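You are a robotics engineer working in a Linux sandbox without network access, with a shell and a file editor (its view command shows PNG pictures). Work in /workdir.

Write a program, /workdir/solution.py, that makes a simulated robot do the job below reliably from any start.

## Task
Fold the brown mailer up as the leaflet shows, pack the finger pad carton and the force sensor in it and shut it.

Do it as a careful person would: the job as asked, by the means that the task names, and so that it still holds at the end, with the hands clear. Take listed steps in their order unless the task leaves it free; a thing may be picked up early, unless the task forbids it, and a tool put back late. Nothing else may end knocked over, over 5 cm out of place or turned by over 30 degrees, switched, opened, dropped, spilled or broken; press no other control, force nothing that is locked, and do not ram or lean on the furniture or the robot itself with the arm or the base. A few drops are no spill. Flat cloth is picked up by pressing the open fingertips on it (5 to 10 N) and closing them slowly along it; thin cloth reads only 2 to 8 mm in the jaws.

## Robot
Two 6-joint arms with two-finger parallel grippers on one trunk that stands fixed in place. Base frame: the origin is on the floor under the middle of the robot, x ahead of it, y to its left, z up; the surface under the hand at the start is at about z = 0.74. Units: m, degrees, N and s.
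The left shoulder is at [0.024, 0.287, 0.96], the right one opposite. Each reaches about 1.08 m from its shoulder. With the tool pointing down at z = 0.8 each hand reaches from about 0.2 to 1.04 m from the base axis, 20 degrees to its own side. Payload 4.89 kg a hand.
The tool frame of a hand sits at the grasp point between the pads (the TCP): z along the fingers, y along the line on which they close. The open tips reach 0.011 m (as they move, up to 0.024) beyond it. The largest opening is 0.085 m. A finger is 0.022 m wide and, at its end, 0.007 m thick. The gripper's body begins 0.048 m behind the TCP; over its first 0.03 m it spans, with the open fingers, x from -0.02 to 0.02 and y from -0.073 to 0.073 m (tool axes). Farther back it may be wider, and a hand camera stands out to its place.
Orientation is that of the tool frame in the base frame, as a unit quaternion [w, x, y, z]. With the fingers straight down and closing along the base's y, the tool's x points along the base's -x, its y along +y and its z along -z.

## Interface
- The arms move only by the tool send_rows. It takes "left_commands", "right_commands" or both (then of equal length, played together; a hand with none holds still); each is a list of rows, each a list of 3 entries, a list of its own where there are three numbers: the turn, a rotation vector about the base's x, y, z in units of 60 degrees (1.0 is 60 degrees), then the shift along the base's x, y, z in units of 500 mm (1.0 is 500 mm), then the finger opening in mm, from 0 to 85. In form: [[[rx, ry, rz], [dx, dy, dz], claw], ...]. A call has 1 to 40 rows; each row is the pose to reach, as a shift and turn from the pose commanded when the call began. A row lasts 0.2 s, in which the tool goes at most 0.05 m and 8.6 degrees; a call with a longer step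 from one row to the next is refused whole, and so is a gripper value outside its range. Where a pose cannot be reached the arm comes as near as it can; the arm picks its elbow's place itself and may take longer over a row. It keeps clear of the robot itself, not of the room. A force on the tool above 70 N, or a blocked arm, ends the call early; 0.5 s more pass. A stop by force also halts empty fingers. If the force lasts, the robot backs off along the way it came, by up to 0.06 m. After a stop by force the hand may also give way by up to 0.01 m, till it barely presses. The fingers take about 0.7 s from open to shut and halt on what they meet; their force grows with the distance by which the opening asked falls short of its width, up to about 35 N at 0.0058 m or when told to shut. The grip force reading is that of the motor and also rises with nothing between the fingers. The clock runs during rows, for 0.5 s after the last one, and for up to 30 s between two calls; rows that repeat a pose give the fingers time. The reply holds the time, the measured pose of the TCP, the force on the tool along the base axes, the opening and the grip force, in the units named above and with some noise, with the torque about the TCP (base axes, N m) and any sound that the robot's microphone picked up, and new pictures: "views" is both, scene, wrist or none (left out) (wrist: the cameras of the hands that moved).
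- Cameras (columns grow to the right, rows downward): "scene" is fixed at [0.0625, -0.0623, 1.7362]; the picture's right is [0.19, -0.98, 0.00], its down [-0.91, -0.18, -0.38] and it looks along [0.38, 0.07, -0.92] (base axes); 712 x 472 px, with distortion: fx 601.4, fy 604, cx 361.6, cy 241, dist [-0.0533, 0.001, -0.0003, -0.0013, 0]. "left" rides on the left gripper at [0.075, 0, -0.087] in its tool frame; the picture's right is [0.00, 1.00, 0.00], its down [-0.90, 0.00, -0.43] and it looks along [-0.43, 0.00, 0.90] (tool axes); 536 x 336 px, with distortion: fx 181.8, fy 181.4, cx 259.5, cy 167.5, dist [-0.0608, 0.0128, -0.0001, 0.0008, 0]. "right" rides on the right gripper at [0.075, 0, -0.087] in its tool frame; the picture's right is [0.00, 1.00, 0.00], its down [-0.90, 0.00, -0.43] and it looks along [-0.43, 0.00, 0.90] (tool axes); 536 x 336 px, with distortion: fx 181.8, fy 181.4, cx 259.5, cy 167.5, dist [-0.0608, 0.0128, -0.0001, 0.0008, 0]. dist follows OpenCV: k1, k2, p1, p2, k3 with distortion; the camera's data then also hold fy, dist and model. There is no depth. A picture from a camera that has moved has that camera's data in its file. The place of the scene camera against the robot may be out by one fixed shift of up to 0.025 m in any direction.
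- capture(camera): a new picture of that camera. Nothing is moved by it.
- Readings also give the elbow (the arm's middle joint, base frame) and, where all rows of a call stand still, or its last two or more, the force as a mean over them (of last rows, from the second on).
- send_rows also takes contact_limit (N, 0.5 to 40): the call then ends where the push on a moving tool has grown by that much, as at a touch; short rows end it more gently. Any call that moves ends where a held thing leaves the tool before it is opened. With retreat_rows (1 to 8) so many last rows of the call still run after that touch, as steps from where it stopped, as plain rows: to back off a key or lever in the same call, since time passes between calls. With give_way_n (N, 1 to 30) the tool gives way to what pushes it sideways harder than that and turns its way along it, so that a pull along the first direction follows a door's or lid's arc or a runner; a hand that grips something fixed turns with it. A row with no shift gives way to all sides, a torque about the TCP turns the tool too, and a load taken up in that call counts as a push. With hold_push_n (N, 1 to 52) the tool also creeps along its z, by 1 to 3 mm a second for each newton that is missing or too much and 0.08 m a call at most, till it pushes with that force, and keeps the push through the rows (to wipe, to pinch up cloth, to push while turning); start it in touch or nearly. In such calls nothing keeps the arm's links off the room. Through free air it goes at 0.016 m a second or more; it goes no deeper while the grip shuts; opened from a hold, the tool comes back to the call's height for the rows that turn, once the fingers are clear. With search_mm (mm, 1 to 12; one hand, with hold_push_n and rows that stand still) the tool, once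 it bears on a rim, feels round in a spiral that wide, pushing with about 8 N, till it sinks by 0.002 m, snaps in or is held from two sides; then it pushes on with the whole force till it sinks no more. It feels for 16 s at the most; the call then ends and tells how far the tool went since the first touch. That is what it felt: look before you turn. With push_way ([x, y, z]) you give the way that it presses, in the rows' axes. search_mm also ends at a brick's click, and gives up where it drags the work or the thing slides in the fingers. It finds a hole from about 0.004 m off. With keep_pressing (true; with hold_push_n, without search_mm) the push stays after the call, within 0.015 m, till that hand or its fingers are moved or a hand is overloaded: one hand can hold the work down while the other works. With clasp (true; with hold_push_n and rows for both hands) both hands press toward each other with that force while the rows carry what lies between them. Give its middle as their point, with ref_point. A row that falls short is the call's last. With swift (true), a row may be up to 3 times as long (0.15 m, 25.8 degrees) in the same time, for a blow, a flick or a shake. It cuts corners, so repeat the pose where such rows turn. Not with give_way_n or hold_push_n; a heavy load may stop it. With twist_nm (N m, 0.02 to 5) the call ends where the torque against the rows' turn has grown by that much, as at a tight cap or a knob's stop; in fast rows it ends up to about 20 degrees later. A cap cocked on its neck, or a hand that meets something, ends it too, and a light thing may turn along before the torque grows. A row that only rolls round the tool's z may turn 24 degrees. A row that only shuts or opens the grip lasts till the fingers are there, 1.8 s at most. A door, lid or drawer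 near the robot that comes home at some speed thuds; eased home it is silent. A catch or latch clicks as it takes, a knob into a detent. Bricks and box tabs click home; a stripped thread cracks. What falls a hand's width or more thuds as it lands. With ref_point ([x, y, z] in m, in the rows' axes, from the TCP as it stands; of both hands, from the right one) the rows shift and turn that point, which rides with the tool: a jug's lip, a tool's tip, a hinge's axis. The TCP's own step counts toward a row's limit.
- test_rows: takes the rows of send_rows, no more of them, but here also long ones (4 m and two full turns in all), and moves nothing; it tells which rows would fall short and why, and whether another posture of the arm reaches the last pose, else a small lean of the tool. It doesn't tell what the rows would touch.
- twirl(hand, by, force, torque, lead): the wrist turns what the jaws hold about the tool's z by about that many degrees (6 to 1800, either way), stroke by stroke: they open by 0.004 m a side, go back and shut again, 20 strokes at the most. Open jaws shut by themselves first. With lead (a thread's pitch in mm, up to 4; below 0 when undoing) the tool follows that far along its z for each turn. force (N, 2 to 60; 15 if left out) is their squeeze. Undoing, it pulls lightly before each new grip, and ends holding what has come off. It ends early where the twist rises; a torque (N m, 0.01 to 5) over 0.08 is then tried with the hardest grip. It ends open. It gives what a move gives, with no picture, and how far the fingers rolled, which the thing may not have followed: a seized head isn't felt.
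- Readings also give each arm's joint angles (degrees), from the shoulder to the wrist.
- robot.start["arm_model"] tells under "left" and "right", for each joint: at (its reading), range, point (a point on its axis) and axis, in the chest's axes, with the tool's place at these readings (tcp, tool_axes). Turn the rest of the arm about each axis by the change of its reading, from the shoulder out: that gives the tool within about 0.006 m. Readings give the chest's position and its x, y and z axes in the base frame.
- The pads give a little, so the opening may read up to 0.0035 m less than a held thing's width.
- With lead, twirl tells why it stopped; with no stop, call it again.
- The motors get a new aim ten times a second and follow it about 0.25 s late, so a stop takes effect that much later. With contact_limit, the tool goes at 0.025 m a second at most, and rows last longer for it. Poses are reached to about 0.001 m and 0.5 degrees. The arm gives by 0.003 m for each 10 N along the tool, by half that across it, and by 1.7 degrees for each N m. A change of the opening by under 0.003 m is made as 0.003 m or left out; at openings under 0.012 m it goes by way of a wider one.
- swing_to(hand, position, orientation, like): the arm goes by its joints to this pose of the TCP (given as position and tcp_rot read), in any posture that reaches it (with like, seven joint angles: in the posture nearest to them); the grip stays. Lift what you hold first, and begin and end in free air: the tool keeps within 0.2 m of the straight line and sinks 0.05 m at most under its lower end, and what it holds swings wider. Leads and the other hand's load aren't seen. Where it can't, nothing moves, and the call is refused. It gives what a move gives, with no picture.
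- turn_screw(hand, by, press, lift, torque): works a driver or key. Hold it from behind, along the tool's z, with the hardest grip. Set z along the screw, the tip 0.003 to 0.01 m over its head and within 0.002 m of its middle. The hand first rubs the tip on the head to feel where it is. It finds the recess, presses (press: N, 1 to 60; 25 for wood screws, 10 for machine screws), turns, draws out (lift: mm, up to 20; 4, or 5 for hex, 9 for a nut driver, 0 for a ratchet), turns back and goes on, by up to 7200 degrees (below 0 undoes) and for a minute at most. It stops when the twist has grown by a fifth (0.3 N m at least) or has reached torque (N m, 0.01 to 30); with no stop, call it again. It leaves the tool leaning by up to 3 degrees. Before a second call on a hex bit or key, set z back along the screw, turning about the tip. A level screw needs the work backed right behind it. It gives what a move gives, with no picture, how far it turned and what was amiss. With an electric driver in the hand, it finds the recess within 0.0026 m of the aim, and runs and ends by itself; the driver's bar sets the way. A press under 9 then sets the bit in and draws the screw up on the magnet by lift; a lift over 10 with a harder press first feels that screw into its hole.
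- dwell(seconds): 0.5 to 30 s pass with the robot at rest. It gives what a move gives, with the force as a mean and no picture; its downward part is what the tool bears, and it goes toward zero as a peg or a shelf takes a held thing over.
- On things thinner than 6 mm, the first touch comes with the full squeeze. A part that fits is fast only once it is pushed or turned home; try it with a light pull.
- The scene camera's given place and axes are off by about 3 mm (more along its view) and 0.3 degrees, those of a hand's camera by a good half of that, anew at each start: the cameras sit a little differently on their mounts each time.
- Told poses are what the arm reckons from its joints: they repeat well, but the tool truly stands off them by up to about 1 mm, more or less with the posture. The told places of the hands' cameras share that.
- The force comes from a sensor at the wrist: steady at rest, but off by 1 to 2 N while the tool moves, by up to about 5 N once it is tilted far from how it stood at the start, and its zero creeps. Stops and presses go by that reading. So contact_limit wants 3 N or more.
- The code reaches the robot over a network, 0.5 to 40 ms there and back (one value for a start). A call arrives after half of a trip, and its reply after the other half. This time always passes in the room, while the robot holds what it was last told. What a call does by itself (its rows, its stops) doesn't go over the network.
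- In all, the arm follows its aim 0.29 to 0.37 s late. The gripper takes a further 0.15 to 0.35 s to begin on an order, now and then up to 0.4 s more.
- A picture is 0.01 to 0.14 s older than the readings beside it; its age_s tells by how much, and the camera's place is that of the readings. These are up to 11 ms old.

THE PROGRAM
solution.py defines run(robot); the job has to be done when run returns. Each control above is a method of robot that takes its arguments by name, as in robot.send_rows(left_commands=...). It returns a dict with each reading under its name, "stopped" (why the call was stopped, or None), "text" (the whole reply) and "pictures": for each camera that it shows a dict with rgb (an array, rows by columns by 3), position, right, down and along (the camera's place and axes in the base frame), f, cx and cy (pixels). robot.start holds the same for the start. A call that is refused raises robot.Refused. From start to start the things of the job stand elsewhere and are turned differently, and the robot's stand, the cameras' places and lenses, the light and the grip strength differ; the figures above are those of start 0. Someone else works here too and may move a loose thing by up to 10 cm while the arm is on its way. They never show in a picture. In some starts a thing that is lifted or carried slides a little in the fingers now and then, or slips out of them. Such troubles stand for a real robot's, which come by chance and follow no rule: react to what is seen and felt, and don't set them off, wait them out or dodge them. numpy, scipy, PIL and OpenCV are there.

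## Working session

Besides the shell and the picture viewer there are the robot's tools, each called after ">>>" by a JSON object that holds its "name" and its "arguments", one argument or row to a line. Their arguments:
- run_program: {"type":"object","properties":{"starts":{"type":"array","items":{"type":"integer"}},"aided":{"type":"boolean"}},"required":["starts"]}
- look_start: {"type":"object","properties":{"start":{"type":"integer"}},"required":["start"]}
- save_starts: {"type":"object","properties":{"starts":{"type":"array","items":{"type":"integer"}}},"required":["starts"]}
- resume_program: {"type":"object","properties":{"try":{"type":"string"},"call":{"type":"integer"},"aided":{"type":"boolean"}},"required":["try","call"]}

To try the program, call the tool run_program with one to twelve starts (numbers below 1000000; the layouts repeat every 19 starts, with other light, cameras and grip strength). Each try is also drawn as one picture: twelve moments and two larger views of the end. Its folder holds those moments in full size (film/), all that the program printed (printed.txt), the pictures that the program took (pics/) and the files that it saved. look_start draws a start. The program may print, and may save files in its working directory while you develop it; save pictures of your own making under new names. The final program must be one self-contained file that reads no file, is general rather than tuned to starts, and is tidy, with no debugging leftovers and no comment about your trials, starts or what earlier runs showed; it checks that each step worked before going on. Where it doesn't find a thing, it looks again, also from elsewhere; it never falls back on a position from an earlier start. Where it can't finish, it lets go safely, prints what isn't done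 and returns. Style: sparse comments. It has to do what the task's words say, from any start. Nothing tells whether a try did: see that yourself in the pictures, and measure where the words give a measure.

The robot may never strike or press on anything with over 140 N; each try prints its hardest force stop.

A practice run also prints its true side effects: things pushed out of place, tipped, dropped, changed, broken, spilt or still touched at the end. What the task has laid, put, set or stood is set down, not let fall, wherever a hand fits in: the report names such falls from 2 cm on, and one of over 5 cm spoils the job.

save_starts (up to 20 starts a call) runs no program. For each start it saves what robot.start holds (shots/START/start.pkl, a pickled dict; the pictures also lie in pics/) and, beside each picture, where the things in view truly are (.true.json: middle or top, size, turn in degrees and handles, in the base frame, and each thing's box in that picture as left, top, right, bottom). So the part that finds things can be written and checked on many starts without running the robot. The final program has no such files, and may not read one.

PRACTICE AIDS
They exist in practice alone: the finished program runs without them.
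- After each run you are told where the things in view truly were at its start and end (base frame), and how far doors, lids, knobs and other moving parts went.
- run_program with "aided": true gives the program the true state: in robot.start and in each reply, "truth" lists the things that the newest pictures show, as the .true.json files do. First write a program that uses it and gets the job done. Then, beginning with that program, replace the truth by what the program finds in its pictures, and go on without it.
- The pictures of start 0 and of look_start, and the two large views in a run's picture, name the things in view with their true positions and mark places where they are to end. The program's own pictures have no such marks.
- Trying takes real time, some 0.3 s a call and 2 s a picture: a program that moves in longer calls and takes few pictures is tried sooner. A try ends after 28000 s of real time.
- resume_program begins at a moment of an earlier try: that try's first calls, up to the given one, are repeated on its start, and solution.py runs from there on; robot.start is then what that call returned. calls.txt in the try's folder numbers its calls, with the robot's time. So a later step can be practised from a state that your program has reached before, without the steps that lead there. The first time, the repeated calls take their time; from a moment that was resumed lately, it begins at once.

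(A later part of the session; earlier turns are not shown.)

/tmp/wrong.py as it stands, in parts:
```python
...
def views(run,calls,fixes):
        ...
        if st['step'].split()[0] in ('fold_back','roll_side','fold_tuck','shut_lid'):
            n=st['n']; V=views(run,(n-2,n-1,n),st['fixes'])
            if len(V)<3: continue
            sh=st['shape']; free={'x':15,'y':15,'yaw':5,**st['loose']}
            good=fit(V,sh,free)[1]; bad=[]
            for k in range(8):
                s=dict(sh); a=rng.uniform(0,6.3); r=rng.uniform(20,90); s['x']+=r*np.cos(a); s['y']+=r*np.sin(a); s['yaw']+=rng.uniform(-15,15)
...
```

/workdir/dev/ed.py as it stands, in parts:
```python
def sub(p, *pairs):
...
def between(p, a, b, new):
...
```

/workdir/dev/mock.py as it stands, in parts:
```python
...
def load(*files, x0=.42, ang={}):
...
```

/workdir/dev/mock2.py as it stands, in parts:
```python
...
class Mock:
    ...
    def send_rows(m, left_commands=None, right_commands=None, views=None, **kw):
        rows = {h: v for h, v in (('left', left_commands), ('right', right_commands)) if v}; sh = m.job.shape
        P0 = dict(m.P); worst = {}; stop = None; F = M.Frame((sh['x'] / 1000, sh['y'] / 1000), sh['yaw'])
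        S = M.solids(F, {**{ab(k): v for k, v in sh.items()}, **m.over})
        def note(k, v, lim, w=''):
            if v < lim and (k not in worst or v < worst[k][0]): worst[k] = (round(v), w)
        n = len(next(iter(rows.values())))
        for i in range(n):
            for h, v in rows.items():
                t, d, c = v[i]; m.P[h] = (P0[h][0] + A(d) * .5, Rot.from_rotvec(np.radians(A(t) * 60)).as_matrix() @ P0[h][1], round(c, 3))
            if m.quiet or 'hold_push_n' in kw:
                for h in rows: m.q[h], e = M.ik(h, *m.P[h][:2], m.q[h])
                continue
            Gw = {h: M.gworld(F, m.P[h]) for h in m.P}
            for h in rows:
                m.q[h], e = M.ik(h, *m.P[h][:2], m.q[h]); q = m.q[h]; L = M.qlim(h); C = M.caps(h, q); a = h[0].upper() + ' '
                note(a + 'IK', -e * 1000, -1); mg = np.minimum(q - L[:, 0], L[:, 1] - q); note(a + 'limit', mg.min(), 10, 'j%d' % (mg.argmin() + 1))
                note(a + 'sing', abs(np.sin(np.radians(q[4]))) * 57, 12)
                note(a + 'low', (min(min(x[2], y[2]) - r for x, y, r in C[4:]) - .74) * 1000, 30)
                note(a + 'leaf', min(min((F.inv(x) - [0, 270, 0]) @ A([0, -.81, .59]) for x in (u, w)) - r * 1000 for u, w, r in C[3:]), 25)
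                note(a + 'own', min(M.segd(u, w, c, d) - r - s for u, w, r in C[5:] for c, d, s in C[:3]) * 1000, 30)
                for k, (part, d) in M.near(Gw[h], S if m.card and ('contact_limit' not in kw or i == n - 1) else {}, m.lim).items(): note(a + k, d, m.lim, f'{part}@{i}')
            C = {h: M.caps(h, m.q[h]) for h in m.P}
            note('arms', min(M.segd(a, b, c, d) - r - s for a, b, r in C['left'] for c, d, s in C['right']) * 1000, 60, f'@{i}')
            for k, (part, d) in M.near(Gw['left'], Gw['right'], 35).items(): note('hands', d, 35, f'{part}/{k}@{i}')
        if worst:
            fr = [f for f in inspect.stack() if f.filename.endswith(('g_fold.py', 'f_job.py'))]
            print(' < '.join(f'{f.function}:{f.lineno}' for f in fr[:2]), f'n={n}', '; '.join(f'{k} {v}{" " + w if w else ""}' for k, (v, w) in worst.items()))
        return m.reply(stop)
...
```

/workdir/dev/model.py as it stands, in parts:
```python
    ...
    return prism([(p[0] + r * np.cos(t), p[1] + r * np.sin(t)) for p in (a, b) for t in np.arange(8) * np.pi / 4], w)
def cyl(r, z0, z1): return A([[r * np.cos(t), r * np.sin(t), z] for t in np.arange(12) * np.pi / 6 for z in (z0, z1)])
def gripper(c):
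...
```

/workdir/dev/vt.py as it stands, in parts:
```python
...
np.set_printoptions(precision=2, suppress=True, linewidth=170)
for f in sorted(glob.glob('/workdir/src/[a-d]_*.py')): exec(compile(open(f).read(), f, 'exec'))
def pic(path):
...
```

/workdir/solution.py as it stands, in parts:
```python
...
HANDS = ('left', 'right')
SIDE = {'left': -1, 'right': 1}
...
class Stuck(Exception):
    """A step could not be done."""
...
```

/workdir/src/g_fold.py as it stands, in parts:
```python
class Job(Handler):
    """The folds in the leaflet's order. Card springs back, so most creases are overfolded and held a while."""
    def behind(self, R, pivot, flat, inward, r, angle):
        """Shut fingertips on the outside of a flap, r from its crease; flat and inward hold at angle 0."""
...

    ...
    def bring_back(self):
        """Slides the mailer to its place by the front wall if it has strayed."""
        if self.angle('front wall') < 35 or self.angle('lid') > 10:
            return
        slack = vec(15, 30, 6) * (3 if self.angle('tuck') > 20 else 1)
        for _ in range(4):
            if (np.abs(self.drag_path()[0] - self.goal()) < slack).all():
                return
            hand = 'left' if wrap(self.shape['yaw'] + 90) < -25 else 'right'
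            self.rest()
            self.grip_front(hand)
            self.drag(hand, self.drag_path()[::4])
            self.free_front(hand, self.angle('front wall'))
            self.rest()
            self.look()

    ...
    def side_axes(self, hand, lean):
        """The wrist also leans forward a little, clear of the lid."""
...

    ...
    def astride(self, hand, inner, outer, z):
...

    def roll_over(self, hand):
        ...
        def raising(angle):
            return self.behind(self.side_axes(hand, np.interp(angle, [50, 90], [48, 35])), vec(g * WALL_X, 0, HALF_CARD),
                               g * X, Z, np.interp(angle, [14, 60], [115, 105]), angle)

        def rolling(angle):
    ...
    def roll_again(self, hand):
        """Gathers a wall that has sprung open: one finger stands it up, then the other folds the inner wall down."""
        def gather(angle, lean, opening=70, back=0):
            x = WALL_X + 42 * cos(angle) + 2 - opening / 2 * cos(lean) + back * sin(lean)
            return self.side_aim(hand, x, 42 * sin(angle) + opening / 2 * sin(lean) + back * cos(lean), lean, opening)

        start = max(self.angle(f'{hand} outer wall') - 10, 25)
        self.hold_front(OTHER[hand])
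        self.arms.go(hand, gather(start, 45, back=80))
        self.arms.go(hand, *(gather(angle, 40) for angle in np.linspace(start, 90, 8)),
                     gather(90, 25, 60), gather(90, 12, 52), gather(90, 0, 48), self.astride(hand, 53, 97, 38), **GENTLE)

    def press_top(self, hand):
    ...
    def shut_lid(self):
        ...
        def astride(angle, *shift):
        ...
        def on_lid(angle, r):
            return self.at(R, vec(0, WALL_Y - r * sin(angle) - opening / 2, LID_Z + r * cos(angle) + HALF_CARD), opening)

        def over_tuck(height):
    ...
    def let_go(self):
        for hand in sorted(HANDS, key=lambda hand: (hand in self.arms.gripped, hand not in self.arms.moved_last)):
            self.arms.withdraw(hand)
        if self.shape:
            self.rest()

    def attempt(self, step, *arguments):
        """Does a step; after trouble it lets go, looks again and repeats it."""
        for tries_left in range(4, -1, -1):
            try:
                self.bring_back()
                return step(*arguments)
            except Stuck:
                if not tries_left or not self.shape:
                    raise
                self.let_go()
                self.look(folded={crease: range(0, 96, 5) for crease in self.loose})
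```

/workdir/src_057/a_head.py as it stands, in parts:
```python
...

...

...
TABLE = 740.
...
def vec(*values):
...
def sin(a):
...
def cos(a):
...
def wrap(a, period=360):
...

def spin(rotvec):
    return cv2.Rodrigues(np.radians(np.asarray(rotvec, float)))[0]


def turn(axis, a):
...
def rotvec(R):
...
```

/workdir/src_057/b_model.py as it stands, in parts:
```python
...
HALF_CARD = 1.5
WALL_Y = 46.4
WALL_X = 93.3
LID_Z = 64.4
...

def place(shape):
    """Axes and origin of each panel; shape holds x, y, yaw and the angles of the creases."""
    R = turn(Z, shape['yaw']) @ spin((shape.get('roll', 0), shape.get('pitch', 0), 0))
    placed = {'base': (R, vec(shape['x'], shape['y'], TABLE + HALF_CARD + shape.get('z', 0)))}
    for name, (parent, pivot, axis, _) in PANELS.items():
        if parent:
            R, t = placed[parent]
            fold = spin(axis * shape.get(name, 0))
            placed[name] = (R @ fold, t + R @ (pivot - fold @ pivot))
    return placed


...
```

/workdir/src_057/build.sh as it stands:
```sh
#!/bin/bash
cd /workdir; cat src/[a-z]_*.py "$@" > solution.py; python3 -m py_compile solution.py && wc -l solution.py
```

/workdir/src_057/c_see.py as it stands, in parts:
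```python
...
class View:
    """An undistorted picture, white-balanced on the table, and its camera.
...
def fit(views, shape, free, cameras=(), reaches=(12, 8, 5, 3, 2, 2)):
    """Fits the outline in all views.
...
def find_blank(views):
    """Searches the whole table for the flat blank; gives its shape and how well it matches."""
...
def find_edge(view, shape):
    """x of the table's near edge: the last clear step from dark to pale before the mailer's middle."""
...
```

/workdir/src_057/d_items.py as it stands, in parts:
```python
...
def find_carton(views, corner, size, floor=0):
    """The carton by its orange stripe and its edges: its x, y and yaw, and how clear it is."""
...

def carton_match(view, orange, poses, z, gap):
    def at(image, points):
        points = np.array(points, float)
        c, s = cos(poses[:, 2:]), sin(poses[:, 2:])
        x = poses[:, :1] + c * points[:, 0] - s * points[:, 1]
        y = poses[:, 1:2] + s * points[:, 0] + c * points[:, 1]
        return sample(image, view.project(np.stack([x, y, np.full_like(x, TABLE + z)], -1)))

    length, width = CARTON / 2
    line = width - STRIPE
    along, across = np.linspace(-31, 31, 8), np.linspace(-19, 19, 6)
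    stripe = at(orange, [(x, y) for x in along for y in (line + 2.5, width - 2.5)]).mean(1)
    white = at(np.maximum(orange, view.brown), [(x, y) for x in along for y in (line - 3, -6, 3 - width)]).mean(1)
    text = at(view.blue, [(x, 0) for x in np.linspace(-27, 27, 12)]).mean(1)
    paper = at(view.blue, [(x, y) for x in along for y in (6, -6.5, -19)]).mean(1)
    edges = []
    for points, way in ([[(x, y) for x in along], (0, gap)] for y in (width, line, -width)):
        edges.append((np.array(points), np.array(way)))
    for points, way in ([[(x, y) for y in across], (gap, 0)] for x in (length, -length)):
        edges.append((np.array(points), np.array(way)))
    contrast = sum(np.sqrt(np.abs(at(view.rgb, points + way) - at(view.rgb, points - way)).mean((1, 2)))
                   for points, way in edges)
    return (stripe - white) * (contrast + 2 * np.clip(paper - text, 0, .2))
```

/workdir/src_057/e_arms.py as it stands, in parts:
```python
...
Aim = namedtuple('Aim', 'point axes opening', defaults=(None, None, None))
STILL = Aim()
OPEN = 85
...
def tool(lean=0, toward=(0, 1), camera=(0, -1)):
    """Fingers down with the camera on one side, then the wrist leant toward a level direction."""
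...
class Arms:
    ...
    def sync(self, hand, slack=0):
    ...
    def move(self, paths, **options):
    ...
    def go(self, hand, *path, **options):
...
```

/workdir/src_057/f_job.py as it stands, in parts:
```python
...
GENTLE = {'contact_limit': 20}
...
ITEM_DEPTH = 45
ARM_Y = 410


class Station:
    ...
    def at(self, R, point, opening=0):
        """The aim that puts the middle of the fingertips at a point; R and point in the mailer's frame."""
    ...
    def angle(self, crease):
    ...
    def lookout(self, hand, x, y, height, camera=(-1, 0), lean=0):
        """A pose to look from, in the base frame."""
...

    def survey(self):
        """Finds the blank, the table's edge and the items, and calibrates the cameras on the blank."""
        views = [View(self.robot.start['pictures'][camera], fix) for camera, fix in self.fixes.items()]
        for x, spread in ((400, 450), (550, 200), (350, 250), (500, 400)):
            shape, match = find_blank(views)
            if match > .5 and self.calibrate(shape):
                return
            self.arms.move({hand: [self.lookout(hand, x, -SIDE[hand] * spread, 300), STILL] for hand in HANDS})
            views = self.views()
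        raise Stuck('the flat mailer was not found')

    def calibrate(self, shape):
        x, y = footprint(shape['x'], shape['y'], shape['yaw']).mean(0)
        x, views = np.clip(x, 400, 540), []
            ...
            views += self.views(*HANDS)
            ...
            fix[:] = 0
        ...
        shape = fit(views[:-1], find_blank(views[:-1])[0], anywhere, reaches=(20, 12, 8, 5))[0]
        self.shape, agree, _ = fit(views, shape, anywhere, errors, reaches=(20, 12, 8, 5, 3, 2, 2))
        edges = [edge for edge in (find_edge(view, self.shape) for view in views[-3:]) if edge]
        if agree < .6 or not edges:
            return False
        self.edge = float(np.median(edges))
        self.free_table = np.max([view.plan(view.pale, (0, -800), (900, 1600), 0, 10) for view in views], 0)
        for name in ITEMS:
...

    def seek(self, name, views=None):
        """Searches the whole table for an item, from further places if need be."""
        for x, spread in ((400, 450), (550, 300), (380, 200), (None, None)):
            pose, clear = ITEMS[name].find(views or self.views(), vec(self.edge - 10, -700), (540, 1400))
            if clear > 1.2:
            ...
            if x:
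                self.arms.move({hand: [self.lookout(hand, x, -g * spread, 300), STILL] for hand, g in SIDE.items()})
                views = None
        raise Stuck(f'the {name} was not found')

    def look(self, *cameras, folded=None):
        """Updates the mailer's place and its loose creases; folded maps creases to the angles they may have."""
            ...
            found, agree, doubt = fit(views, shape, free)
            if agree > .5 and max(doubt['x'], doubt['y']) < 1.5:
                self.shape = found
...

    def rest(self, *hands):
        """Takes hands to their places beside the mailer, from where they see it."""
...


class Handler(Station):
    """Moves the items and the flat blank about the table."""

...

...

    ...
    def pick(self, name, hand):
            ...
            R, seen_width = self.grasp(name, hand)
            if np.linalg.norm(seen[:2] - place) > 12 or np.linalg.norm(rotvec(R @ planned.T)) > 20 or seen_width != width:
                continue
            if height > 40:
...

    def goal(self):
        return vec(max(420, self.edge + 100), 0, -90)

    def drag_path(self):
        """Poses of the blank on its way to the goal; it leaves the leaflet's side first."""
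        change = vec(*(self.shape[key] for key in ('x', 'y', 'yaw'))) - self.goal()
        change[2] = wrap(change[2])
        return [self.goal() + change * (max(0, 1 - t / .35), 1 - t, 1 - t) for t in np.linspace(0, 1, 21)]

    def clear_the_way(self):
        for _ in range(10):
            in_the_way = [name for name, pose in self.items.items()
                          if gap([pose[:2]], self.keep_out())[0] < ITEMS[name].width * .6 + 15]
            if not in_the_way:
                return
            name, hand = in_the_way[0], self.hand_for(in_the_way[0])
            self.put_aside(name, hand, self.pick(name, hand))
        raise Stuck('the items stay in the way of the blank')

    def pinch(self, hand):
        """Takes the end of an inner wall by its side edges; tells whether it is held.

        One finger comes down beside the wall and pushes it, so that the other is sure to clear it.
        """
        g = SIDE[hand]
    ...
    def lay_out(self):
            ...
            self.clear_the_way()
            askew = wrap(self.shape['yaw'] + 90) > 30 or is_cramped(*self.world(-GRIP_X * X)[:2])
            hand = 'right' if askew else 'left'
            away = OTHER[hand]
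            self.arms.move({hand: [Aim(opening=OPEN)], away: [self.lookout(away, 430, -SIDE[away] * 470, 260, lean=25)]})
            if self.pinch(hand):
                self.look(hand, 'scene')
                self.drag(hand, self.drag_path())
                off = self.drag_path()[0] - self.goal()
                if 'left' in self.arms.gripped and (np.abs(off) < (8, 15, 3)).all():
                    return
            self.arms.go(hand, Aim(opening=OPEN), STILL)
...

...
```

```bash
cd /workdir && python3 - <<'EOF'
s=open('/tmp/wrong.py').read()
s=s.replace("n=st['n']; V=views(run,(n-2,n-1,n),st['fixes'])","nums=sorted({int(g.split('/')[-1][:3]) for g in glob.glob(run+'/pics/*.png')}); V=views(run,[k for k in nums if k<=st['n']][-3:],st['fixes'])")
s=s.replace("good=fit(V,sh,free)[1]","sh,good,_=fit(V,sh,free)").replace("range(8)","range(12)")
open('/tmp/wrong.py','w').write(s)
EOF
python3 /tmp/wrong.py
```

```text
057_start32 fold_back  0.5 [(0.11, 53.0, 1.3), (0.12, 46.0, 10.3), (0.12, 52.0, 2.1)]
057_start32 roll_side right 0.66 [(0.23, 54.0, 1.5), (0.27, 43.0, 1.0), (0.29, 35.0, 1.9)]
057_start32 roll_side left 0.36 [(0.06, 94.0, 1.3), (0.09, 25.0, 1.0), (0.18, 64.0, 1.1)]
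057_start32 fold_tuck  0.91 [(0.3, 51.0, 2.0), (0.34, 23.0, 2.1), (0.43, 20.0, 2.4)]
057_start32 shut_lid  0.63 [(0.16, 65.0, 0.5), (0.17, 37.0, 1.7), (0.26, 45.0, 1.0)]
057_start28 fold_back  0.47 [(0.06, 42.0, 0.9), (0.06, 45.0, 1.9), (0.2, 10.0, 0.5)]
057_start28 roll_side right 0.59 [(0.08, 16.0, 0.9), (0.08, 37.0, 0.9), (0.09, 28.0, 0.9)]
057_start28 roll_side left 0.31 [(0.21, 61.0, 2.7), (0.24, 52.0, 0.8), (0.28, 14.0, 0.8)]
057_start28 fold_tuck  0.68 [(0.15, 39.0, 2.2), (0.32, 49.0, 0.7), (0.44, 22.0, 1.5)]
057_start28 shut_lid  0.54 [(0.22, 8.0, 0.9), (0.25, 31.0, 0.8), (0.3, 17.0, 0.6)]
057_start28 shut_lid  0.58 [(0.12, 57.0, 2.6), (0.18, 69.0, 0.6), (0.23, 65.0, 1.6)]
051_start5 fold_back  0.45 [(0.04, 41.0, 2.1), (0.05, 44.0, 1.1), (0.12, 82.0, 5.0)]
051_start5 roll_side right 0.62 [(0.23, 46.0, 1.5), (0.27, 43.0, 0.8), (0.28, 43.0, 0.8)]
051_start5 roll_side left 0.79 [(0.05, 50.0, 2.8), (0.07, 45.0, 7.1), (0.24, 42.0, 1.2)]
051_start5 fold_tuck  0.83 [(0.21, 61.0, 10.5), (0.22, 26.0, 2.7), (0.31, 55.0, 3.2)]
051_start5 shut_lid  0.55 [(0.17, 58.0, 1.3), (0.18, 52.0, 0.7), (0.2, 74.0, 3.0)]
```

```bash
cd /workdir && cat > /tmp/e4.py <<'EOF'
exec(open('/workdir/dev/ed.py').read())
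E, F, G = ('/workdir/src/' + n for n in ('e_arms.py', 'f_job.py', 'g_fold.py'))
sub(F, ("if agree > .5 and max(doubt", "if agree > (.42 if wide else .5) and max(doubt"),
("""    def survey(self):
        \"\"\"Finds the blank, the table's edge and the items, and calibrates the cameras on the blank.\"\"\"
        views = [View(self.robot.start['pictures'][camera], fix) for camera, fix in self.fixes.items()]
        for x, spread in ((400, 450), (550, 200), (350, 250), (500, 400)):
            shape, match = find_blank(views)
            if match > .5 and self.calibrate(shape):
                return
            self.arms.move({hand: [self.lookout(hand, x, -SIDE[hand] * spread, 300), STILL] for hand in HANDS})
            views = self.views()
        raise Stuck('the flat mailer was not found')
""", """    def vantages(self):
        \"\"\"Stays put at first, then takes the hands to one pair of lookouts after another.\"\"\"
        yield
        for x, spread in ((400, 450), (550, 300), (380, 200)):
            self.arms.move({hand: [self.lookout(hand, x, -g * spread, 300), STILL] for hand, g in SIDE.items()})
            yield

    def survey(self):
        \"\"\"Finds the blank, the table's edge and the items, and calibrates the cameras on the blank.\"\"\"
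        for _ in self.vantages():
            shape, match = find_blank(self.views())
            if match > .5 and self.calibrate(shape):
                return
        raise Stuck('the flat mailer was not found')
"""),
("""        self.shape, agree, _ = fit(views, shape, anywhere, errors, reaches=(20, 12, 8, 5, 3, 2, 2))
        edges = [edge for edge in (find_edge(view, self.shape) for view in views[-3:]) if edge]
        if agree < .6 or not edges:
            return False
        self.edge = float(np.median(edges))
""", """        shape, agree, _ = fit(views, shape, anywhere, errors, reaches=(20, 12, 8, 5, 3, 2, 2))
        edges = [edge for edge in (find_edge(view, shape) for view in views[-3:]) if edge]
        if agree < .55 or not edges:
            return False
        self.shape, self.edge = shape, float(np.median(edges))
"""),
("""        for x, spread in ((400, 450), (550, 300), (380, 200), (None, None)):
            pose, clear""", """        for _ in self.vantages():
            pose, clear"""),
("""                return
            if x:
                self.arms.move({hand: [self.lookout(hand, x, -g * spread, 300), STILL] for hand, g in SIDE.items()})
                views = None
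""", """                return
            views = None
"""))
between(G, "    def attempt(self", None, '''    def recover(self, thorough):
        """Lets go and finds the mailer again; if thorough, also clears away an item that has got in the way."""
        self.let_go()
        for _ in self.vantages():
            with suppress(Stuck):
                self.look(folded={crease: range(0, 96, 5) for crease in self.loose})
                break
        else:
            raise Stuck('the mailer was not found again')
        if thorough and not self.angle('left inner wall'):
            for name in self.items:
                self.seek(name)
            self.clear_the_way()
        self.rest()

    def attempt(self, step, *arguments):
        """Does a step, and after trouble does it again."""
        for failures in range(TRIES):
            try:
                if failures:
                    self.recover(thorough=failures > 1)
                self.bring_back()
                return step(*arguments)
            except Stuck:
                if failures == TRIES - 1 or not self.shape:
                    raise


''')
sub(F, ("ARM_Y = 410\n", "ARM_Y = 410\nTRIES = 6\n"))
EOF
python3 /tmp/e4.py; src/build.sh dev/log.py; tail -5 src/g_fold.py; head -3 src/h_run.py; python3 -m pyflakes solution.py 2>/dev/null | head; grep -n "def find_edge" -A4 src/c_see.py | head -3; ls dev
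```

```text
1521 solution.py
            except Stuck:
                if failures == TRIES - 1 or not self.shape:
                    raise


def run(robot):
    job = Job(robot)
    steps = [('find the mailer and the items', job.survey),
165:def find_edge(view, shape):
166-    """x of the table's near edge: the last clear step from dark to pale before the mailer's middle."""
167-    corner, step = vec(130, shape['y'] - 450), 3
_res.py
chk.py
e1.py
e2.py
e3.py
e4.py
e5.py
e6.py
e7.py
ed.py
job1.py
job2.py
job3.py
job4.py
job4_ok.py
lg.sh
lh.sh
lib0.py
log.py
m.py
mkres.py
mock.py
mock2.py
model.py
r1.py
sheet.py
sum.sh
t_cal.py
t_mock.py
t_out.py
tr.py
vis0.py
vt.py
x.py
x_body.py
```

```bash
cd /workdir && cat > /tmp/e5.py <<'EOF'
exec(open('/workdir/dev/ed.py').read())
E, F, G = ('/workdir/src/' + n for n in ('e_arms.py', 'f_job.py', 'g_fold.py'))
between(F, "    def rest(self, *hands):", "class Handler", '''    def goal(self):
        """x, y and yaw of the mailer's place for the work."""
        return vec(max(420, self.edge + 100), 0, -90)

    def stray(self):
        x, y, yaw = vec(*(self.shape[key] for key in ('x', 'y', 'yaw'))) - self.goal()
        return vec(x, y, wrap(yaw))

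    def is_near_goal(self, *slack):
        return bool(self.shape) and (np.abs(self.stray()) < slack).all()

    def rest(self, *hands):
        """Takes hands out of the way, to where they see the mailer."""
        def spot(hand):
            if self.is_near_goal(60, 120, 30):
                return self.at(tool(25, (SIDE[hand], 0)), vec(SIDE[hand] * 240, -10, 175))
            return self.lookout(hand, 430, -SIDE[hand] * 400, 280, lean=25)

        self.arms.move({hand: [spot(hand), STILL] for hand in hands or HANDS})
        for hand in hands or HANDS:
            self.arms.sync(hand, 1.5)


''')
between(F, "    def goal(self):\n        return vec(max", "    def clear_the_way", '''    def drag_path(self):
        """Poses of the blank on its way to the goal; it leaves the leaflet's side first."""
        return [self.goal() + self.stray() * (max(0, 1 - t / .35), 1 - t, 1 - t) for t in np.linspace(0, 1, 21)]

''')
sub(F, ("""                off = self.drag_path()[0] - self.goal()
                if 'left' in self.arms.gripped and (np.abs(off) < (8, 15, 3)).all():
""", """                if 'left' in self.arms.gripped and self.is_near_goal(8, 15, 3):
"""), ("askew = wrap(self.shape['yaw'] + 90) > 30 or", "askew = self.stray()[2] > 30 or"))
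sub(G, ("if (np.abs(self.drag_path()[0] - self.goal()) < slack).all():", "if self.is_near_goal(*slack):"),
 ("hand = 'left' if wrap(self.shape['yaw'] + 90) < -25 else 'right'", "hand = 'left' if self.stray()[2] < -25 else 'right'"),
 ("""        if self.shape:
            self.rest()

    def recover""", """        self.rest()

    def recover"""))
EOF
python3 /tmp/e5.py; cat > dev/x.py <<'EOF'
def run(robot):
    job = Job(robot)
    job.attempt(job.survey)
    left = {'pinch': 2, 'fold_ear': 2}
    def flaky(name):
        f = getattr(Job, name)
        def g(J, *a):
            r = f(J, *a)
            if left[name]:
                left[name] -= 1; raise Stuck('injected')
            return r
        setattr(Job, name, g)
    flaky('pinch'); flaky('fold_ear')
    for step in ((job.fold_front,), (job.fold_back,), (job.fold_ears, 'left'), (job.fold_ears, 'right')):
        job.attempt(*step)
EOF
src/build.sh dev/log.py dev/x.py
```

```text
1544 solution.py
```

>>> {"name": "run_program", "arguments": {
  "starts": [32,28],
  "aided": true
}}

```text
start 32: the program ran to its end; ended at 493 s after 243 calls; force stops 0; side effects: none; picture: runs/059_start32/film.png
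truly, at the start (base frame, m): brown mailer middle [0.534, -0.009, 0.741], turned 118.0 degrees; finger pad carton middle [0.42, -0.347, 0.749], turned -6.0 degrees; brown mailer inside top [0.53, -0.011, 0.743], turned 118.0 degrees; force sensor middle [0.428, 0.228, 0.749], turned -7.0 degrees; brown mailer right front ear middle [0.548, 0.124, 0.741], turned to -0.0 degrees (shut 90.0, open 0.0); brown mailer right inner wall middle [0.441, 0.161, 0.741], turned to -0.0 degrees (shut 90.0, open 0.0); brown mailer right wall top middle [0.458, 0.131, 0.741], turned to -0.0 degrees (shut 90.0, open 0.0); brown mailer left inner wall middle [0.626, -0.18, 0.741], turned to -0.0 degrees (shut 90.0, open 0.0); brown mailer left back ear middle [0.519, -0.142, 0.741], turned to 0.0 degrees (shut 90.0, open 0.0); brown mailer right outer wall middle [0.474, 0.101, 0.741], turned to -0.0 degrees (shut 90.0, open 0.0); brown mailer left lid wing middle [0.448, -0.174, 0.741], turned to 0.0 degrees (shut 90.0, open 0.0); brown mailer left wall top middle [0.609, -0.15, 0.741], turned to -0.0 degrees (shut 90.0, open 0.0); brown mailer left outer wall middle [0.593, -0.119, 0.741], turned to -0.0 degrees (shut 90.0, open 0.0); brown mailer right back ear middle [0.414, 0.051, 0.741], turned to 0.0 degrees (shut 90.0, open 0.0); brown mailer front wall middle [0.602, 0.028, 0.741], turned to 0.0 degrees (shut 90.0, open 0.0); brown mailer left front ear middle [0.653, -0.07, 0.741], turned to -0.0 degrees (shut 90.0, open 0.0)
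truly, at the end (base frame, m): brown mailer middle [0.415, -0.005, 0.741], turned -90.0 degrees; finger pad carton middle [0.42, -0.409, 0.749], turned -5.0 degrees; brown mailer inside top [0.419, -0.005, 0.743], turned -90.0 degrees; force sensor middle [0.52, 0.29, 0.749], turned -8.0 degrees; brown mailer left lid wing middle [0.496, 0.1, 0.843], turned to 0.1 degrees (shut 90.0, open 0.0); brown mailer right lid wing middle [0.496, -0.109, 0.843], turned to 0.6 degrees (shut 90.0, open 0.0); brown mailer left inner wall middle [0.414, 0.189, 0.742], turned to 0.4 degrees (shut 90.0, open 0.0); brown mailer right inner wall middle [0.415, -0.198, 0.742], turned to 1.1 degrees (shut 90.0, open 0.0); brown mailer left wall top middle [0.414, 0.155, 0.742], turned to 0.3 degrees (shut 90.0, open 0.0); brown mailer right wall top middle [0.415, -0.165, 0.742], turned to -1.2 degrees (shut 90.0, open 0.0); brown mailer left front ear middle [0.384, 0.084, 0.774], turned to 94.0 degrees (shut 90.0, open 0.0); brown mailer left back ear middle [0.452, 0.087, 0.776], turned to 86.1 degrees (shut 90.0, open 0.0); brown mailer right front ear middle [0.384, -0.094, 0.774], turned to 90.4 degrees (shut 90.0, open 0.0); brown mailer right back ear middle [0.452, -0.096, 0.776], turned to 85.9 degrees (shut 90.0, open 0.0); brown mailer left outer wall middle [0.415, 0.12, 0.742], turned to 0.1 degrees (shut 90.0, open 0.0); brown mailer right outer wall middle [0.415, -0.13, 0.742], turned to 0.2 degrees (shut 90.0, open 0.0)
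truly, parts that move: brown mailer right front ear turns from 90 (shut) to 0 (open) degrees: -0 at the start, -6.3 to 154.9 on the way, 90.4 at the end; brown mailer right inner wall turns from 90 (shut) to 0 (open) degrees: -0 at the start, -0 to 1.6 on the way, 1.1 at the end; brown mailer right wall top turns from 90 (shut) to 0 (open) degrees: -0 at the start, -1.4 to 1.2 on the way, -1.2 at the end; brown mailer left inner wall turns from 90 (shut) to 0 (open) degrees: -0 at the start, -4.2 to 3.4 on the way, 0.4 at the end; brown mailer left back ear turns from 90 (shut) to 0 (open) degrees: 0 at the start, -4.4 to 147.8 on the way, 86.1 at the end; brown mailer right outer wall turns from 90 (shut) to 0 (open) degrees: -0 at the start, -0.6 to 2.2 on the way, 0.2 at the end; brown mailer left lid wing turns from 90 (shut) to 0 (open) degrees: 0 at the start, 0 to 0.1 on the way, 0.1 at the end; brown mailer left wall top turns from 90 (shut) to 0 (open) degrees: -0 at the start, -3.8 to 3.2 on the way, 0.3 at the end
[52] STUCK lay_out  injected
[52] STUCK fold_front  injected
[72] STUCK lay_out  injected
[72] STUCK fold_front  injected
[171] STUCK fold_ears left injected
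[188] STUCK fold_ears left injected

start 28: the program ran to its end; ended at 460 s after 230 calls; force stops 0; side effects: none; picture: runs/059_start28/film.png
truly, at the start (base frame, m): brown mailer middle [0.482, -0.079, 0.741], turned -77.0 degrees; finger pad carton middle [0.653, -0.235, 0.749], turned -155.0 degrees; brown mailer inside top [0.485, -0.078, 0.743], turned -77.0 degrees; force sensor middle [0.59, 0.217, 0.749], turned -120.0 degrees; brown mailer right inner wall middle [0.524, -0.268, 0.741], turned to -0.0 degrees (shut 90.0, open 0.0); brown mailer right wall top middle [0.516, -0.235, 0.741], turned to -0.0 degrees (shut 90.0, open 0.0); brown mailer right back ear middle [0.58, -0.17, 0.741], turned to 0.0 degrees (shut 90.0, open 0.0); brown mailer right outer wall middle [0.509, -0.201, 0.741], turned to -0.0 degrees (shut 90.0, open 0.0); brown mailer right lid wing middle [0.654, -0.148, 0.741], turned to 0.0 degrees (shut 90.0, open 0.0); brown mailer left lid wing middle [0.609, 0.057, 0.741], turned to 0.0 degrees (shut 90.0, open 0.0); brown mailer left back ear middle [0.532, 0.045, 0.741], turned to 0.0 degrees (shut 90.0, open 0.0); brown mailer right front ear middle [0.431, -0.203, 0.741], turned to -0.0 degrees (shut 90.0, open 0.0); brown mailer left inner wall middle [0.439, 0.111, 0.741], turned to -0.0 degrees (shut 90.0, open 0.0); brown mailer left wall top middle [0.447, 0.077, 0.741], turned to -0.0 degrees (shut 90.0, open 0.0); brown mailer tuck flap middle [0.703, -0.029, 0.741], turned to -0.0 degrees (shut 90.0, open 0.0); brown mailer left outer wall middle [0.454, 0.043, 0.741], turned to -0.0 degrees (shut 90.0, open 0.0)
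truly, at the end (base frame, m): brown mailer middle [0.415, -0.004, 0.741], turned -92.0 degrees; finger pad carton middle [0.653, -0.235, 0.749], turned -155.0 degrees; brown mailer inside top [0.419, -0.005, 0.743], turned -92.0 degrees; force sensor middle [0.59, 0.217, 0.749], turned -120.0 degrees; brown mailer left lid wing middle [0.497, 0.098, 0.844], turned to 0.0 degrees (shut 90.0, open 0.0); brown mailer right lid wing middle [0.491, -0.111, 0.844], turned to 0.9 degrees (shut 90.0, open 0.0); brown mailer right inner wall middle [0.41, -0.198, 0.742], turned to 1.0 degrees (shut 90.0, open 0.0); brown mailer left inner wall middle [0.42, 0.189, 0.742], turned to 0.2 degrees (shut 90.0, open 0.0); brown mailer right wall top middle [0.411, -0.164, 0.742], turned to -1.1 degrees (shut 90.0, open 0.0); brown mailer left wall top middle [0.419, 0.155, 0.742], turned to 0.0 degrees (shut 90.0, open 0.0); brown mailer right front ear middle [0.382, -0.093, 0.774], turned to 92.5 degrees (shut 90.0, open 0.0); brown mailer right back ear middle [0.449, -0.097, 0.776], turned to 85.2 degrees (shut 90.0, open 0.0); brown mailer left back ear middle [0.454, 0.086, 0.776], turned to 84.5 degrees (shut 90.0, open 0.0); brown mailer left front ear middle [0.387, 0.084, 0.774], turned to 95.0 degrees (shut 90.0, open 0.0); brown mailer right outer wall middle [0.412, -0.129, 0.742], turned to 0.2 degrees (shut 90.0, open 0.0); brown mailer left outer wall middle [0.418, 0.12, 0.742], turned to 0.2 degrees (shut 90.0, open 0.0)
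truly, parts that move: brown mailer right inner wall turns from 90 (shut) to 0 (open) degrees: -0 at the start, -0 to 1.5 on the way, 1 at the end; brown mailer right wall top turns from 90 (shut) to 0 (open) degrees: -0 at the start, -1.3 to 1.1 on the way, -1.1 at the end; brown mailer right back ear turns from 90 (shut) to 0 (open) degrees: 0 at the start, -4.5 to 146.3 on the way, 85.2 at the end; brown mailer right outer wall turns from 90 (shut) to 0 (open) degrees: -0 at the start, -0.5 to 1.7 on the way, 0.2 at the end; brown mailer right lid wing turns from 90 (shut) to 0 (open) degrees: 0 at the start, 0 to 1.2 on the way, 0.9 at the end; brown mailer left lid wing turns from 90 (shut) to 0 (open) degrees: 0 at the start, 0 to 0 on the way, 0 at the end; brown mailer left back ear turns from 90 (shut) to 0 (open) degrees: 0 at the start, -4.5 to 146.9 on the way, 84.5 at the end; brown mailer right front ear turns from 90 (shut) to 0 (open) degrees: -0 at the start, -6.5 to 158.3 on the way, 92.5 at the end
[26] STUCK lay_out  injected
[26] STUCK fold_front  injected
[46] STUCK lay_out  injected
[46] STUCK fold_front  injected
[158] STUCK fold_ears left injected
[175] STUCK fold_ears left injected
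```

```bash
cd /workdir && cat > /tmp/e6.py <<'EOF'
import re
exec(open('/workdir/dev/ed.py').read())
A, B, C, D, E, F, G = ('/workdir/src/' + n for n in ('a_head.py', 'b_model.py', 'c_see.py', 'd_items.py', 'e_arms.py', 'f_job.py', 'g_fold.py'))
sub(A, ("""def spin(rotvec):
    return cv2.Rodrigues(np.radians(np.asarray(rotvec, float)))[0]""", """def spin(vector):
    return cv2.Rodrigues(np.radians(np.asarray(vector, float)))[0]"""))
sub(B, ("def place(shape):", "def place_panels(shape):"),
 ("""    R = turn(Z, shape['yaw']) @ spin((shape.get('roll', 0), shape.get('pitch', 0), 0))
    placed = {'base': (R, vec(shape['x'], shape['y'], TABLE + HALF_CARD + shape.get('z', 0)))}
""", """    placed = {'base': (turn(Z, shape['yaw']), vec(shape['x'], shape['y'], TABLE + HALF_CARD))}
"""))
s = open(C).read(); s = re.sub(r'\bplace\(shape\)', 'place_panels(shape)', s); open(C, 'w').write(s)
sub(D, ("def carton_match(view, orange, poses, z, gap):", "def carton_match(view, orange, poses, z, reach):"),
 ("""    edges = []
    for points, way in ([[(x, y) for x in along], (0, gap)] for y in (width, line, -width)):
        edges.append((np.array(points), np.array(way)))
    for points, way in ([[(x, y) for y in across], (gap, 0)] for x in (length, -length)):
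        edges.append((np.array(points), np.array(way)))
""", """    edges = [([(x, y) for x in along], vec(0, reach)) for y in (width, line, -width)]
    edges += [([(x, y) for y in across], vec(reach, 0)) for x in (length, -length)]
"""))
sub(F, ("""            if np.linalg.norm(seen[:2] - place) > 12 or np.linalg.norm(rotvec(R @ planned.T)) > 20 or seen_width != width:
""", """            moved = np.linalg.norm(seen[:2] - place) > 12 or np.linalg.norm(rotvec(R @ planned.T)) > 20
            if moved or seen_width != width:
"""), ("""            self.arms.move({hand: [Aim(opening=OPEN)], away: [self.lookout(away, 430, -SIDE[away] * 470, 260, lean=25)]})
""", """            lookout = self.lookout(away, 430, -SIDE[away] * 470, 260, lean=25)
            self.arms.move({hand: [Aim(opening=OPEN)], away: [lookout]})
"""))
sub(G, ("""            return self.behind(self.side_axes(hand, np.interp(angle, [50, 90], [48, 35])), vec(g * WALL_X, 0, HALF_CARD),
                               g * X, Z, np.interp(angle, [14, 60], [115, 105]), angle)
""", """            return self.behind(self.side_axes(hand, np.interp(angle, [50, 90], [48, 35])),
                               vec(g * WALL_X, 0, HALF_CARD), g * X, Z, np.interp(angle, [14, 60], [115, 105]), angle)
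"""), ("""        self.arms.go(hand, *(gather(angle, 40) for angle in np.linspace(start, 90, 8)),
                     gather(90, 25, 60), gather(90, 12, 52), gather(90, 0, 48), self.astride(hand, 53, 97, 38), **GENTLE)
""", """        self.arms.go(hand, *(gather(angle, 40) for angle in np.linspace(start, 90, 8)), gather(90, 25, 60),
                     gather(90, 12, 52), gather(90, 0, 48), self.astride(hand, 53, 97, 38), **GENTLE)
"""), ("""            return self.at(R, vec(0, WALL_Y - r * sin(angle) - opening / 2, LID_Z + r * cos(angle) + HALF_CARD), opening)
""", """            point = vec(0, WALL_Y - r * sin(angle) - opening / 2, LID_Z + r * cos(angle) + HALF_CARD)
            return self.at(R, point, opening)
"""))
EOF
python3 /tmp/e6.py; src/build.sh; awk 'length>120{print FILENAME": "FNR": "length}' solution.py; python3 - <<'EOF'
import re,ast,sys,pickle,glob
s=open('/workdir/solution.py').read()
names={n.name for n in ast.walk(ast.parse(s)) if isinstance(n,(ast.FunctionDef,ast.ClassDef))}|set(re.findall(r'^([A-Z_]+) =',s,re.M))
print('unused', [n for n in names if len(re.findall(r'\b'+n+r'\b',s))<2]); print(re.findall(r'open\(|print\(|truth|import \w+',s))
sys.path.insert(0,'/workdir'); import solution as S, numpy as np
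st=pickle.load(open(sorted(glob.glob('/workdir/shots/*/start.pkl'))[0],'rb'))
V=[S.View(st['pictures'][c],np.zeros(6)) for c in ('scene','left','right')]
sh,m=S.find_blank(V); print(sh,m, S.fit(V,sh,{'x':30,'y':30,'yaw':5})[1], S.find_carton(V,S.vec(200,-700),(540,1400)))
EOF
cp solution.py final_a.py; rm -rf src_059; cp -r src src_059
```

```text
1438 solution.py
unused ['run']
['import re', 'import namedtuple', 'import suppress', 'import partial', 'import cv2', 'import numpy', 'import cKDTree', 'import Rotation', 'print(', 'print(', 'print(', 'print(', 'print(']
{'x': np.float64(392.0), 'y': np.float64(-10.0), 'yaw': -105.0} 0.8219669364191492 0.1261682242990654 (array([ 463. , -255.5,  347. ]), np.float32(3.158241))
```

>>> {"name": "run_program", "arguments": {
  "starts": [100,101,102,103,104,105,106,107,108,109,110,111]
}}

```text
start 100: the program ran to its end; ended at 1123 s after 588 calls; force stops 0; side effects: none; picture: runs/060_start100/film.png
truly, at the start (base frame, m): brown mailer middle [0.513, -0.053, 0.741], turned -39.0 degrees; finger pad carton middle [0.466, -0.257, 0.749], turned -93.0 degrees; brown mailer inside top [0.516, -0.049, 0.743], turned -39.0 degrees; force sensor middle [0.489, 0.221, 0.749], turned -32.0 degrees; brown mailer right front ear middle [0.551, -0.181, 0.741], turned to -0.0 degrees (shut 90.0, open 0.0); brown mailer tuck flap middle [0.656, 0.124, 0.741], turned to -0.0 degrees (shut 90.0, open 0.0); brown mailer right wall top middle [0.637, -0.153, 0.741], turned to -0.0 degrees (shut 90.0, open 0.0); brown mailer right inner wall middle [0.664, -0.175, 0.741], turned to -0.0 degrees (shut 90.0, open 0.0); brown mailer right outer wall middle [0.61, -0.131, 0.741], turned to -0.0 degrees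 (shut 90.0, open 0.0); brown mailer left lid wing middle [0.529, 0.133, 0.741], turned to 0.0 degrees (shut 90.0, open 0.0); brown mailer front wall middle [0.464, -0.113, 0.741], turned to 0.0 degrees (shut 90.0, open 0.0); brown mailer lid middle [0.611, 0.067, 0.741], turned to -0.0 degrees (shut 90.0, open 0.0); leaflet middle [0.831, 0.007, 0.873], turned -94.0 degrees; brown mailer right back ear middle [0.647, -0.063, 0.741], turned to 0.0 degrees (shut 90.0, open 0.0); brown mailer right lid wing middle [0.691, 0.001, 0.741], turned to 0.0 degrees (shut 90.0, open 0.0); pen pot middle [0.848, 0.58, 0.789], turned -90.0 degrees
truly, at the end (base frame, m): brown mailer right wall top middle [0.412, -0.086, 0.804], turned to 92.4 degrees (shut 90.0, open 0.0); brown mailer left wall top middle [0.431, 0.093, 0.804], turned to 94.3 degrees (shut 90.0, open 0.0); brown mailer right outer wall middle [0.412, -0.09, 0.773], turned to 89.6 degrees (shut 90.0, open 0.0); brown mailer left outer wall middle [0.432, 0.096, 0.773], turned to 89.6 degrees (shut 90.0, open 0.0); brown mailer right lid wing middle [0.415, -0.078, 0.78], turned to 90.7 degrees (shut 90.0, open 0.0); brown mailer left lid wing middle [0.432, 0.084, 0.78], turned to 92.1 degrees (shut 90.0, open 0.0); brown mailer right inner wall middle [0.413, -0.083, 0.774], turned to 86.9 degrees (shut 90.0, open 0.0); brown mailer left inner wall middle [0.431, 0.089, 0.773], turned to 85.0 degrees (shut 90.0, open 0.0); brown mailer lid middle [0.422, 0.003, 0.802], turned to 91.5 degrees (shut 90.0, open 0.0); brown mailer front wall middle [0.375, 0.008, 0.773], turned to 89.2 degrees (shut 90.0, open 0.0); brown mailer back wall middle [0.467, -0.002, 0.773], turned to 91.2 degrees (shut 90.0, open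 0.0)
truly, parts that move: brown mailer right front ear turns from 90 (shut) to 0 (open) degrees: -0 at the start, -6.2 to 158.1 on the way, 89.4 at the end; brown mailer tuck flap turns from 90 (shut) to 0 (open) degrees: -0 at the start, -0 to 109.4 on the way, 88.1 at the end; brown mailer right wall top turns from 90 (shut) to 0 (open) degrees: -0 at the start, -1.3 to 94 on the way, 92.4 at the end; brown mailer right inner wall turns from 90 (shut) to 0 (open) degrees: -0 at the start, -0.1 to 110.5 on the way, 86.9 at the end; brown mailer right outer wall turns from 90 (shut) to 0 (open) degrees: -0 at the start, -0.6 to 90.5 on the way, 89.6 at the end; brown mailer left lid wing turns from 90 (shut) to 0 (open) degrees: 0 at the start, 0 to 156.8 on the way, 92.1 at the end; brown mailer front wall turns from 90 (shut) to 0 (open) degrees: 0 at the start, 0 to 139.1 on the way, 89.2 at the end; brown mailer lid turns from 90 (shut) to 0 (open) degrees: -0 at the start, -1 to 91.5 on the way, 91.5 at the end
The mailer is folded, packed and shut.

start 101: the program ran to its end; ended at 696 s after 352 calls; force stops 0; side effects: none; picture: runs/060_start101/film.png
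truly, at the start (base frame, m): brown mailer middle [0.501, 0.109, 0.741], turned -56.0 degrees; finger pad carton middle [0.53, -0.184, 0.749], turned -90.0 degrees; brown mailer inside top [0.504, 0.111, 0.743], turned -56.0 degrees; force sensor middle [0.501, 0.348, 0.749], turned -161.0 degrees; brown mailer right inner wall middle [0.608, -0.052, 0.741], turned to -0.0 degrees (shut 90.0, open 0.0); brown mailer right wall top middle [0.59, -0.024, 0.741], turned to -0.0 degrees (shut 90.0, open 0.0); brown mailer left lid wing middle [0.571, 0.281, 0.741], turned to 0.0 degrees (shut 90.0, open 0.0); brown mailer right outer wall middle [0.57, 0.005, 0.741], turned to -0.0 degrees (shut 90.0, open 0.0); brown mailer right front ear middle [0.498, -0.025, 0.741], turned to -0.0 degrees (shut 90.0, open 0.0); brown mailer left back ear middle [0.504, 0.243, 0.741], turned to 0.0 degrees (shut 90.0, open 0.0); brown mailer tuck flap middle [0.69, 0.235, 0.741], turned to -0.0 degrees (shut 90.0, open 0.0); brown mailer right back ear middle [0.626, 0.06, 0.741], turned to 0.0 degrees (shut 90.0, open 0.0); brown mailer lid middle [0.63, 0.195, 0.741], turned to -0.0 degrees (shut 90.0, open 0.0); brown mailer left inner wall middle [0.394, 0.27, 0.741], turned to -0.0 degrees (shut 90.0, open 0.0); brown mailer left wall top middle [0.412, 0.242, 0.741], turned to -0.0 degrees (shut 90.0, open 0.0); brown mailer left outer wall middle [0.432, 0.213, 0.741], turned to -0.0 degrees (shut 90.0, open 0.0)
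truly, at the end (base frame, m): brown mailer left wall top middle [0.428, 0.086, 0.804], turned to 93.8 degrees (shut 90.0, open 0.0); brown mailer right wall top middle [0.418, -0.094, 0.804], turned to 93.4 degrees (shut 90.0, open 0.0); brown mailer left outer wall middle [0.428, 0.09, 0.773], turned to 89.6 degrees (shut 90.0, open 0.0); brown mailer right outer wall middle [0.418, -0.097, 0.773], turned to 89.6 degrees (shut 90.0, open 0.0); brown mailer left lid wing middle [0.429, 0.078, 0.78], turned to 90.9 degrees (shut 90.0, open 0.0); brown mailer left inner wall middle [0.427, 0.082, 0.773], turned to 85.6 degrees (shut 90.0, open 0.0); brown mailer right lid wing middle [0.421, -0.086, 0.78], turned to 90.1 degrees (shut 90.0, open 0.0); brown mailer right inner wall middle [0.418, -0.09, 0.773], turned to 86.0 degrees (shut 90.0, open 0.0); brown mailer lid middle [0.423, -0.004, 0.802], turned to 91.5 degrees (shut 90.0, open 0.0); brown mailer tuck flap middle [0.379, -0.002, 0.772], turned to 88.1 degrees (shut 90.0, open 0.0); brown mailer front wall middle [0.376, -0.001, 0.773], turned to 89.2 degrees (shut 90.0, open 0.0); brown mailer back wall middle [0.469, -0.006, 0.773], turned to 91.2 degrees (shut 90.0, open 0.0)
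truly, parts that move: brown mailer right inner wall turns from 90 (shut) to 0 (open) degrees: -0 at the start, -0.2 to 109.2 on the way, 86 at the end; brown mailer right wall top turns from 90 (shut) to 0 (open) degrees: -0 at the start, -1.4 to 94.1 on the way, 93.4 at the end; brown mailer left lid wing turns from 90 (shut) to 0 (open) degrees: 0 at the start, 0 to 155.8 on the way, 90.9 at the end; brown mailer right outer wall turns from 90 (shut) to 0 (open) degrees: -0 at the start, -0.5 to 90.4 on the way, 89.6 at the end; brown mailer right front ear turns from 90 (shut) to 0 (open) degrees: -0 at the start, -6.2 to 157.7 on the way, 89.4 at the end; brown mailer left back ear turns from 90 (shut) to 0 (open) degrees: 0 at the start, -4.3 to 146.8 on the way, 89.4 at the end; brown mailer tuck flap turns from 90 (shut) to 0 (open) degrees: -0 at the start, -0 to 107 on the way, 88.1 at the end; brown mailer right back ear turns from 90 (shut) to 0 (open) degrees: 0 at the start, -4.3 to 144.6 on the way, 89.4 at the end
The mailer is folded, packed and shut.

start 102: the program ran to its end; ended at 764 s after 409 calls; force stops 0; side effects: none; picture: runs/060_start102/film.png
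truly, at the start (base frame, m): brown mailer middle [0.472, 0.091, 0.741], turned -96.0 degrees; finger pad carton middle [0.645, -0.217, 0.749], turned 154.0 degrees; brown mailer inside top [0.476, 0.091, 0.743], turned -96.0 degrees; force sensor middle [0.596, 0.273, 0.749], turned 17.0 degrees; brown mailer left inner wall middle [0.493, 0.284, 0.741], turned to -0.0 degrees (shut 90.0, open 0.0); brown mailer right inner wall middle [0.451, -0.102, 0.741], turned to -0.0 degrees (shut 90.0, open 0.0); brown mailer left wall top middle [0.489, 0.25, 0.741], turned to -0.0 degrees (shut 90.0, open 0.0); brown mailer right wall top middle [0.454, -0.068, 0.741], turned to -0.0 degrees (shut 90.0, open 0.0); brown mailer right back ear middle [0.536, -0.027, 0.741], turned to 0.0 degrees (shut 90.0, open 0.0); brown mailer right lid wing middle [0.613, -0.03, 0.741], turned to 0.0 degrees (shut 90.0, open 0.0); brown mailer right outer wall middle [0.458, -0.033, 0.741], turned to -0.0 degrees (shut 90.0, open 0.0); brown mailer left outer wall middle [0.485, 0.215, 0.741], turned to -0.0 degrees (shut 90.0, open 0.0); brown mailer left back ear middle [0.56, 0.192, 0.741], turned to 0.0 degrees (shut 90.0, open 0.0); brown mailer left lid wing middle [0.636, 0.178, 0.741], turned to 0.0 degrees (shut 90.0, open 0.0); brown mailer left front ear middle [0.408, 0.209, 0.741], turned to -0.0 degrees (shut 90.0, open 0.0); brown mailer right front ear middle [0.384, -0.01, 0.741], turned to -0.0 degrees (shut 90.0, open 0.0)
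truly, at the end (base frame, m): brown mailer middle [0.422, 0.001, 0.741], turned -92.0 degrees; finger pad carton middle [0.645, -0.217, 0.749], turned 154.0 degrees; brown mailer inside top [0.426, 0.001, 0.743], turned -92.0 degrees; force sensor middle [0.596, 0.273, 0.749], turned 17.0 degrees; brown mailer left lid wing middle [0.471, 0.104, 0.849], turned to 0.1 degrees (shut 90.0, open 0.0); brown mailer right lid wing middle [0.463, -0.105, 0.849], turned to 0.7 degrees (shut 90.0, open 0.0); brown mailer left inner wall middle [0.429, 0.194, 0.756], turned to 0.7 degrees (shut 90.0, open 0.0); brown mailer left wall top middle [0.428, 0.16, 0.751], turned to 0.3 degrees (shut 90.0, open 0.0); brown mailer right wall top middle [0.419, -0.089, 0.804], turned to 93.4 degrees (shut 90.0, open 0.0); brown mailer right outer wall middle [0.418, -0.093, 0.773], turned to 89.6 degrees (shut 90.0, open 0.0); brown mailer left outer wall middle [0.426, 0.126, 0.746], turned to 8.1 degrees (shut 90.0, open 0.0); brown mailer left front ear middle [0.399, 0.092, 0.772], turned to 90.5 degrees (shut 90.0, open 0.0); brown mailer left back ear middle [0.451, 0.092, 0.771], turned to 84.3 degrees (shut 90.0, open 0.0); brown mailer right inner wall middle [0.419, -0.085, 0.773], turned to 86.0 degrees (shut 90.0, open 0.0); brown mailer tuck flap middle [0.467, -0.001, 0.922], turned to 0.7 degrees (shut 90.0, open 0.0); brown mailer lid middle [0.468, -0.001, 0.849], turned to -0.3 degrees (shut 90.0, open 0.0)
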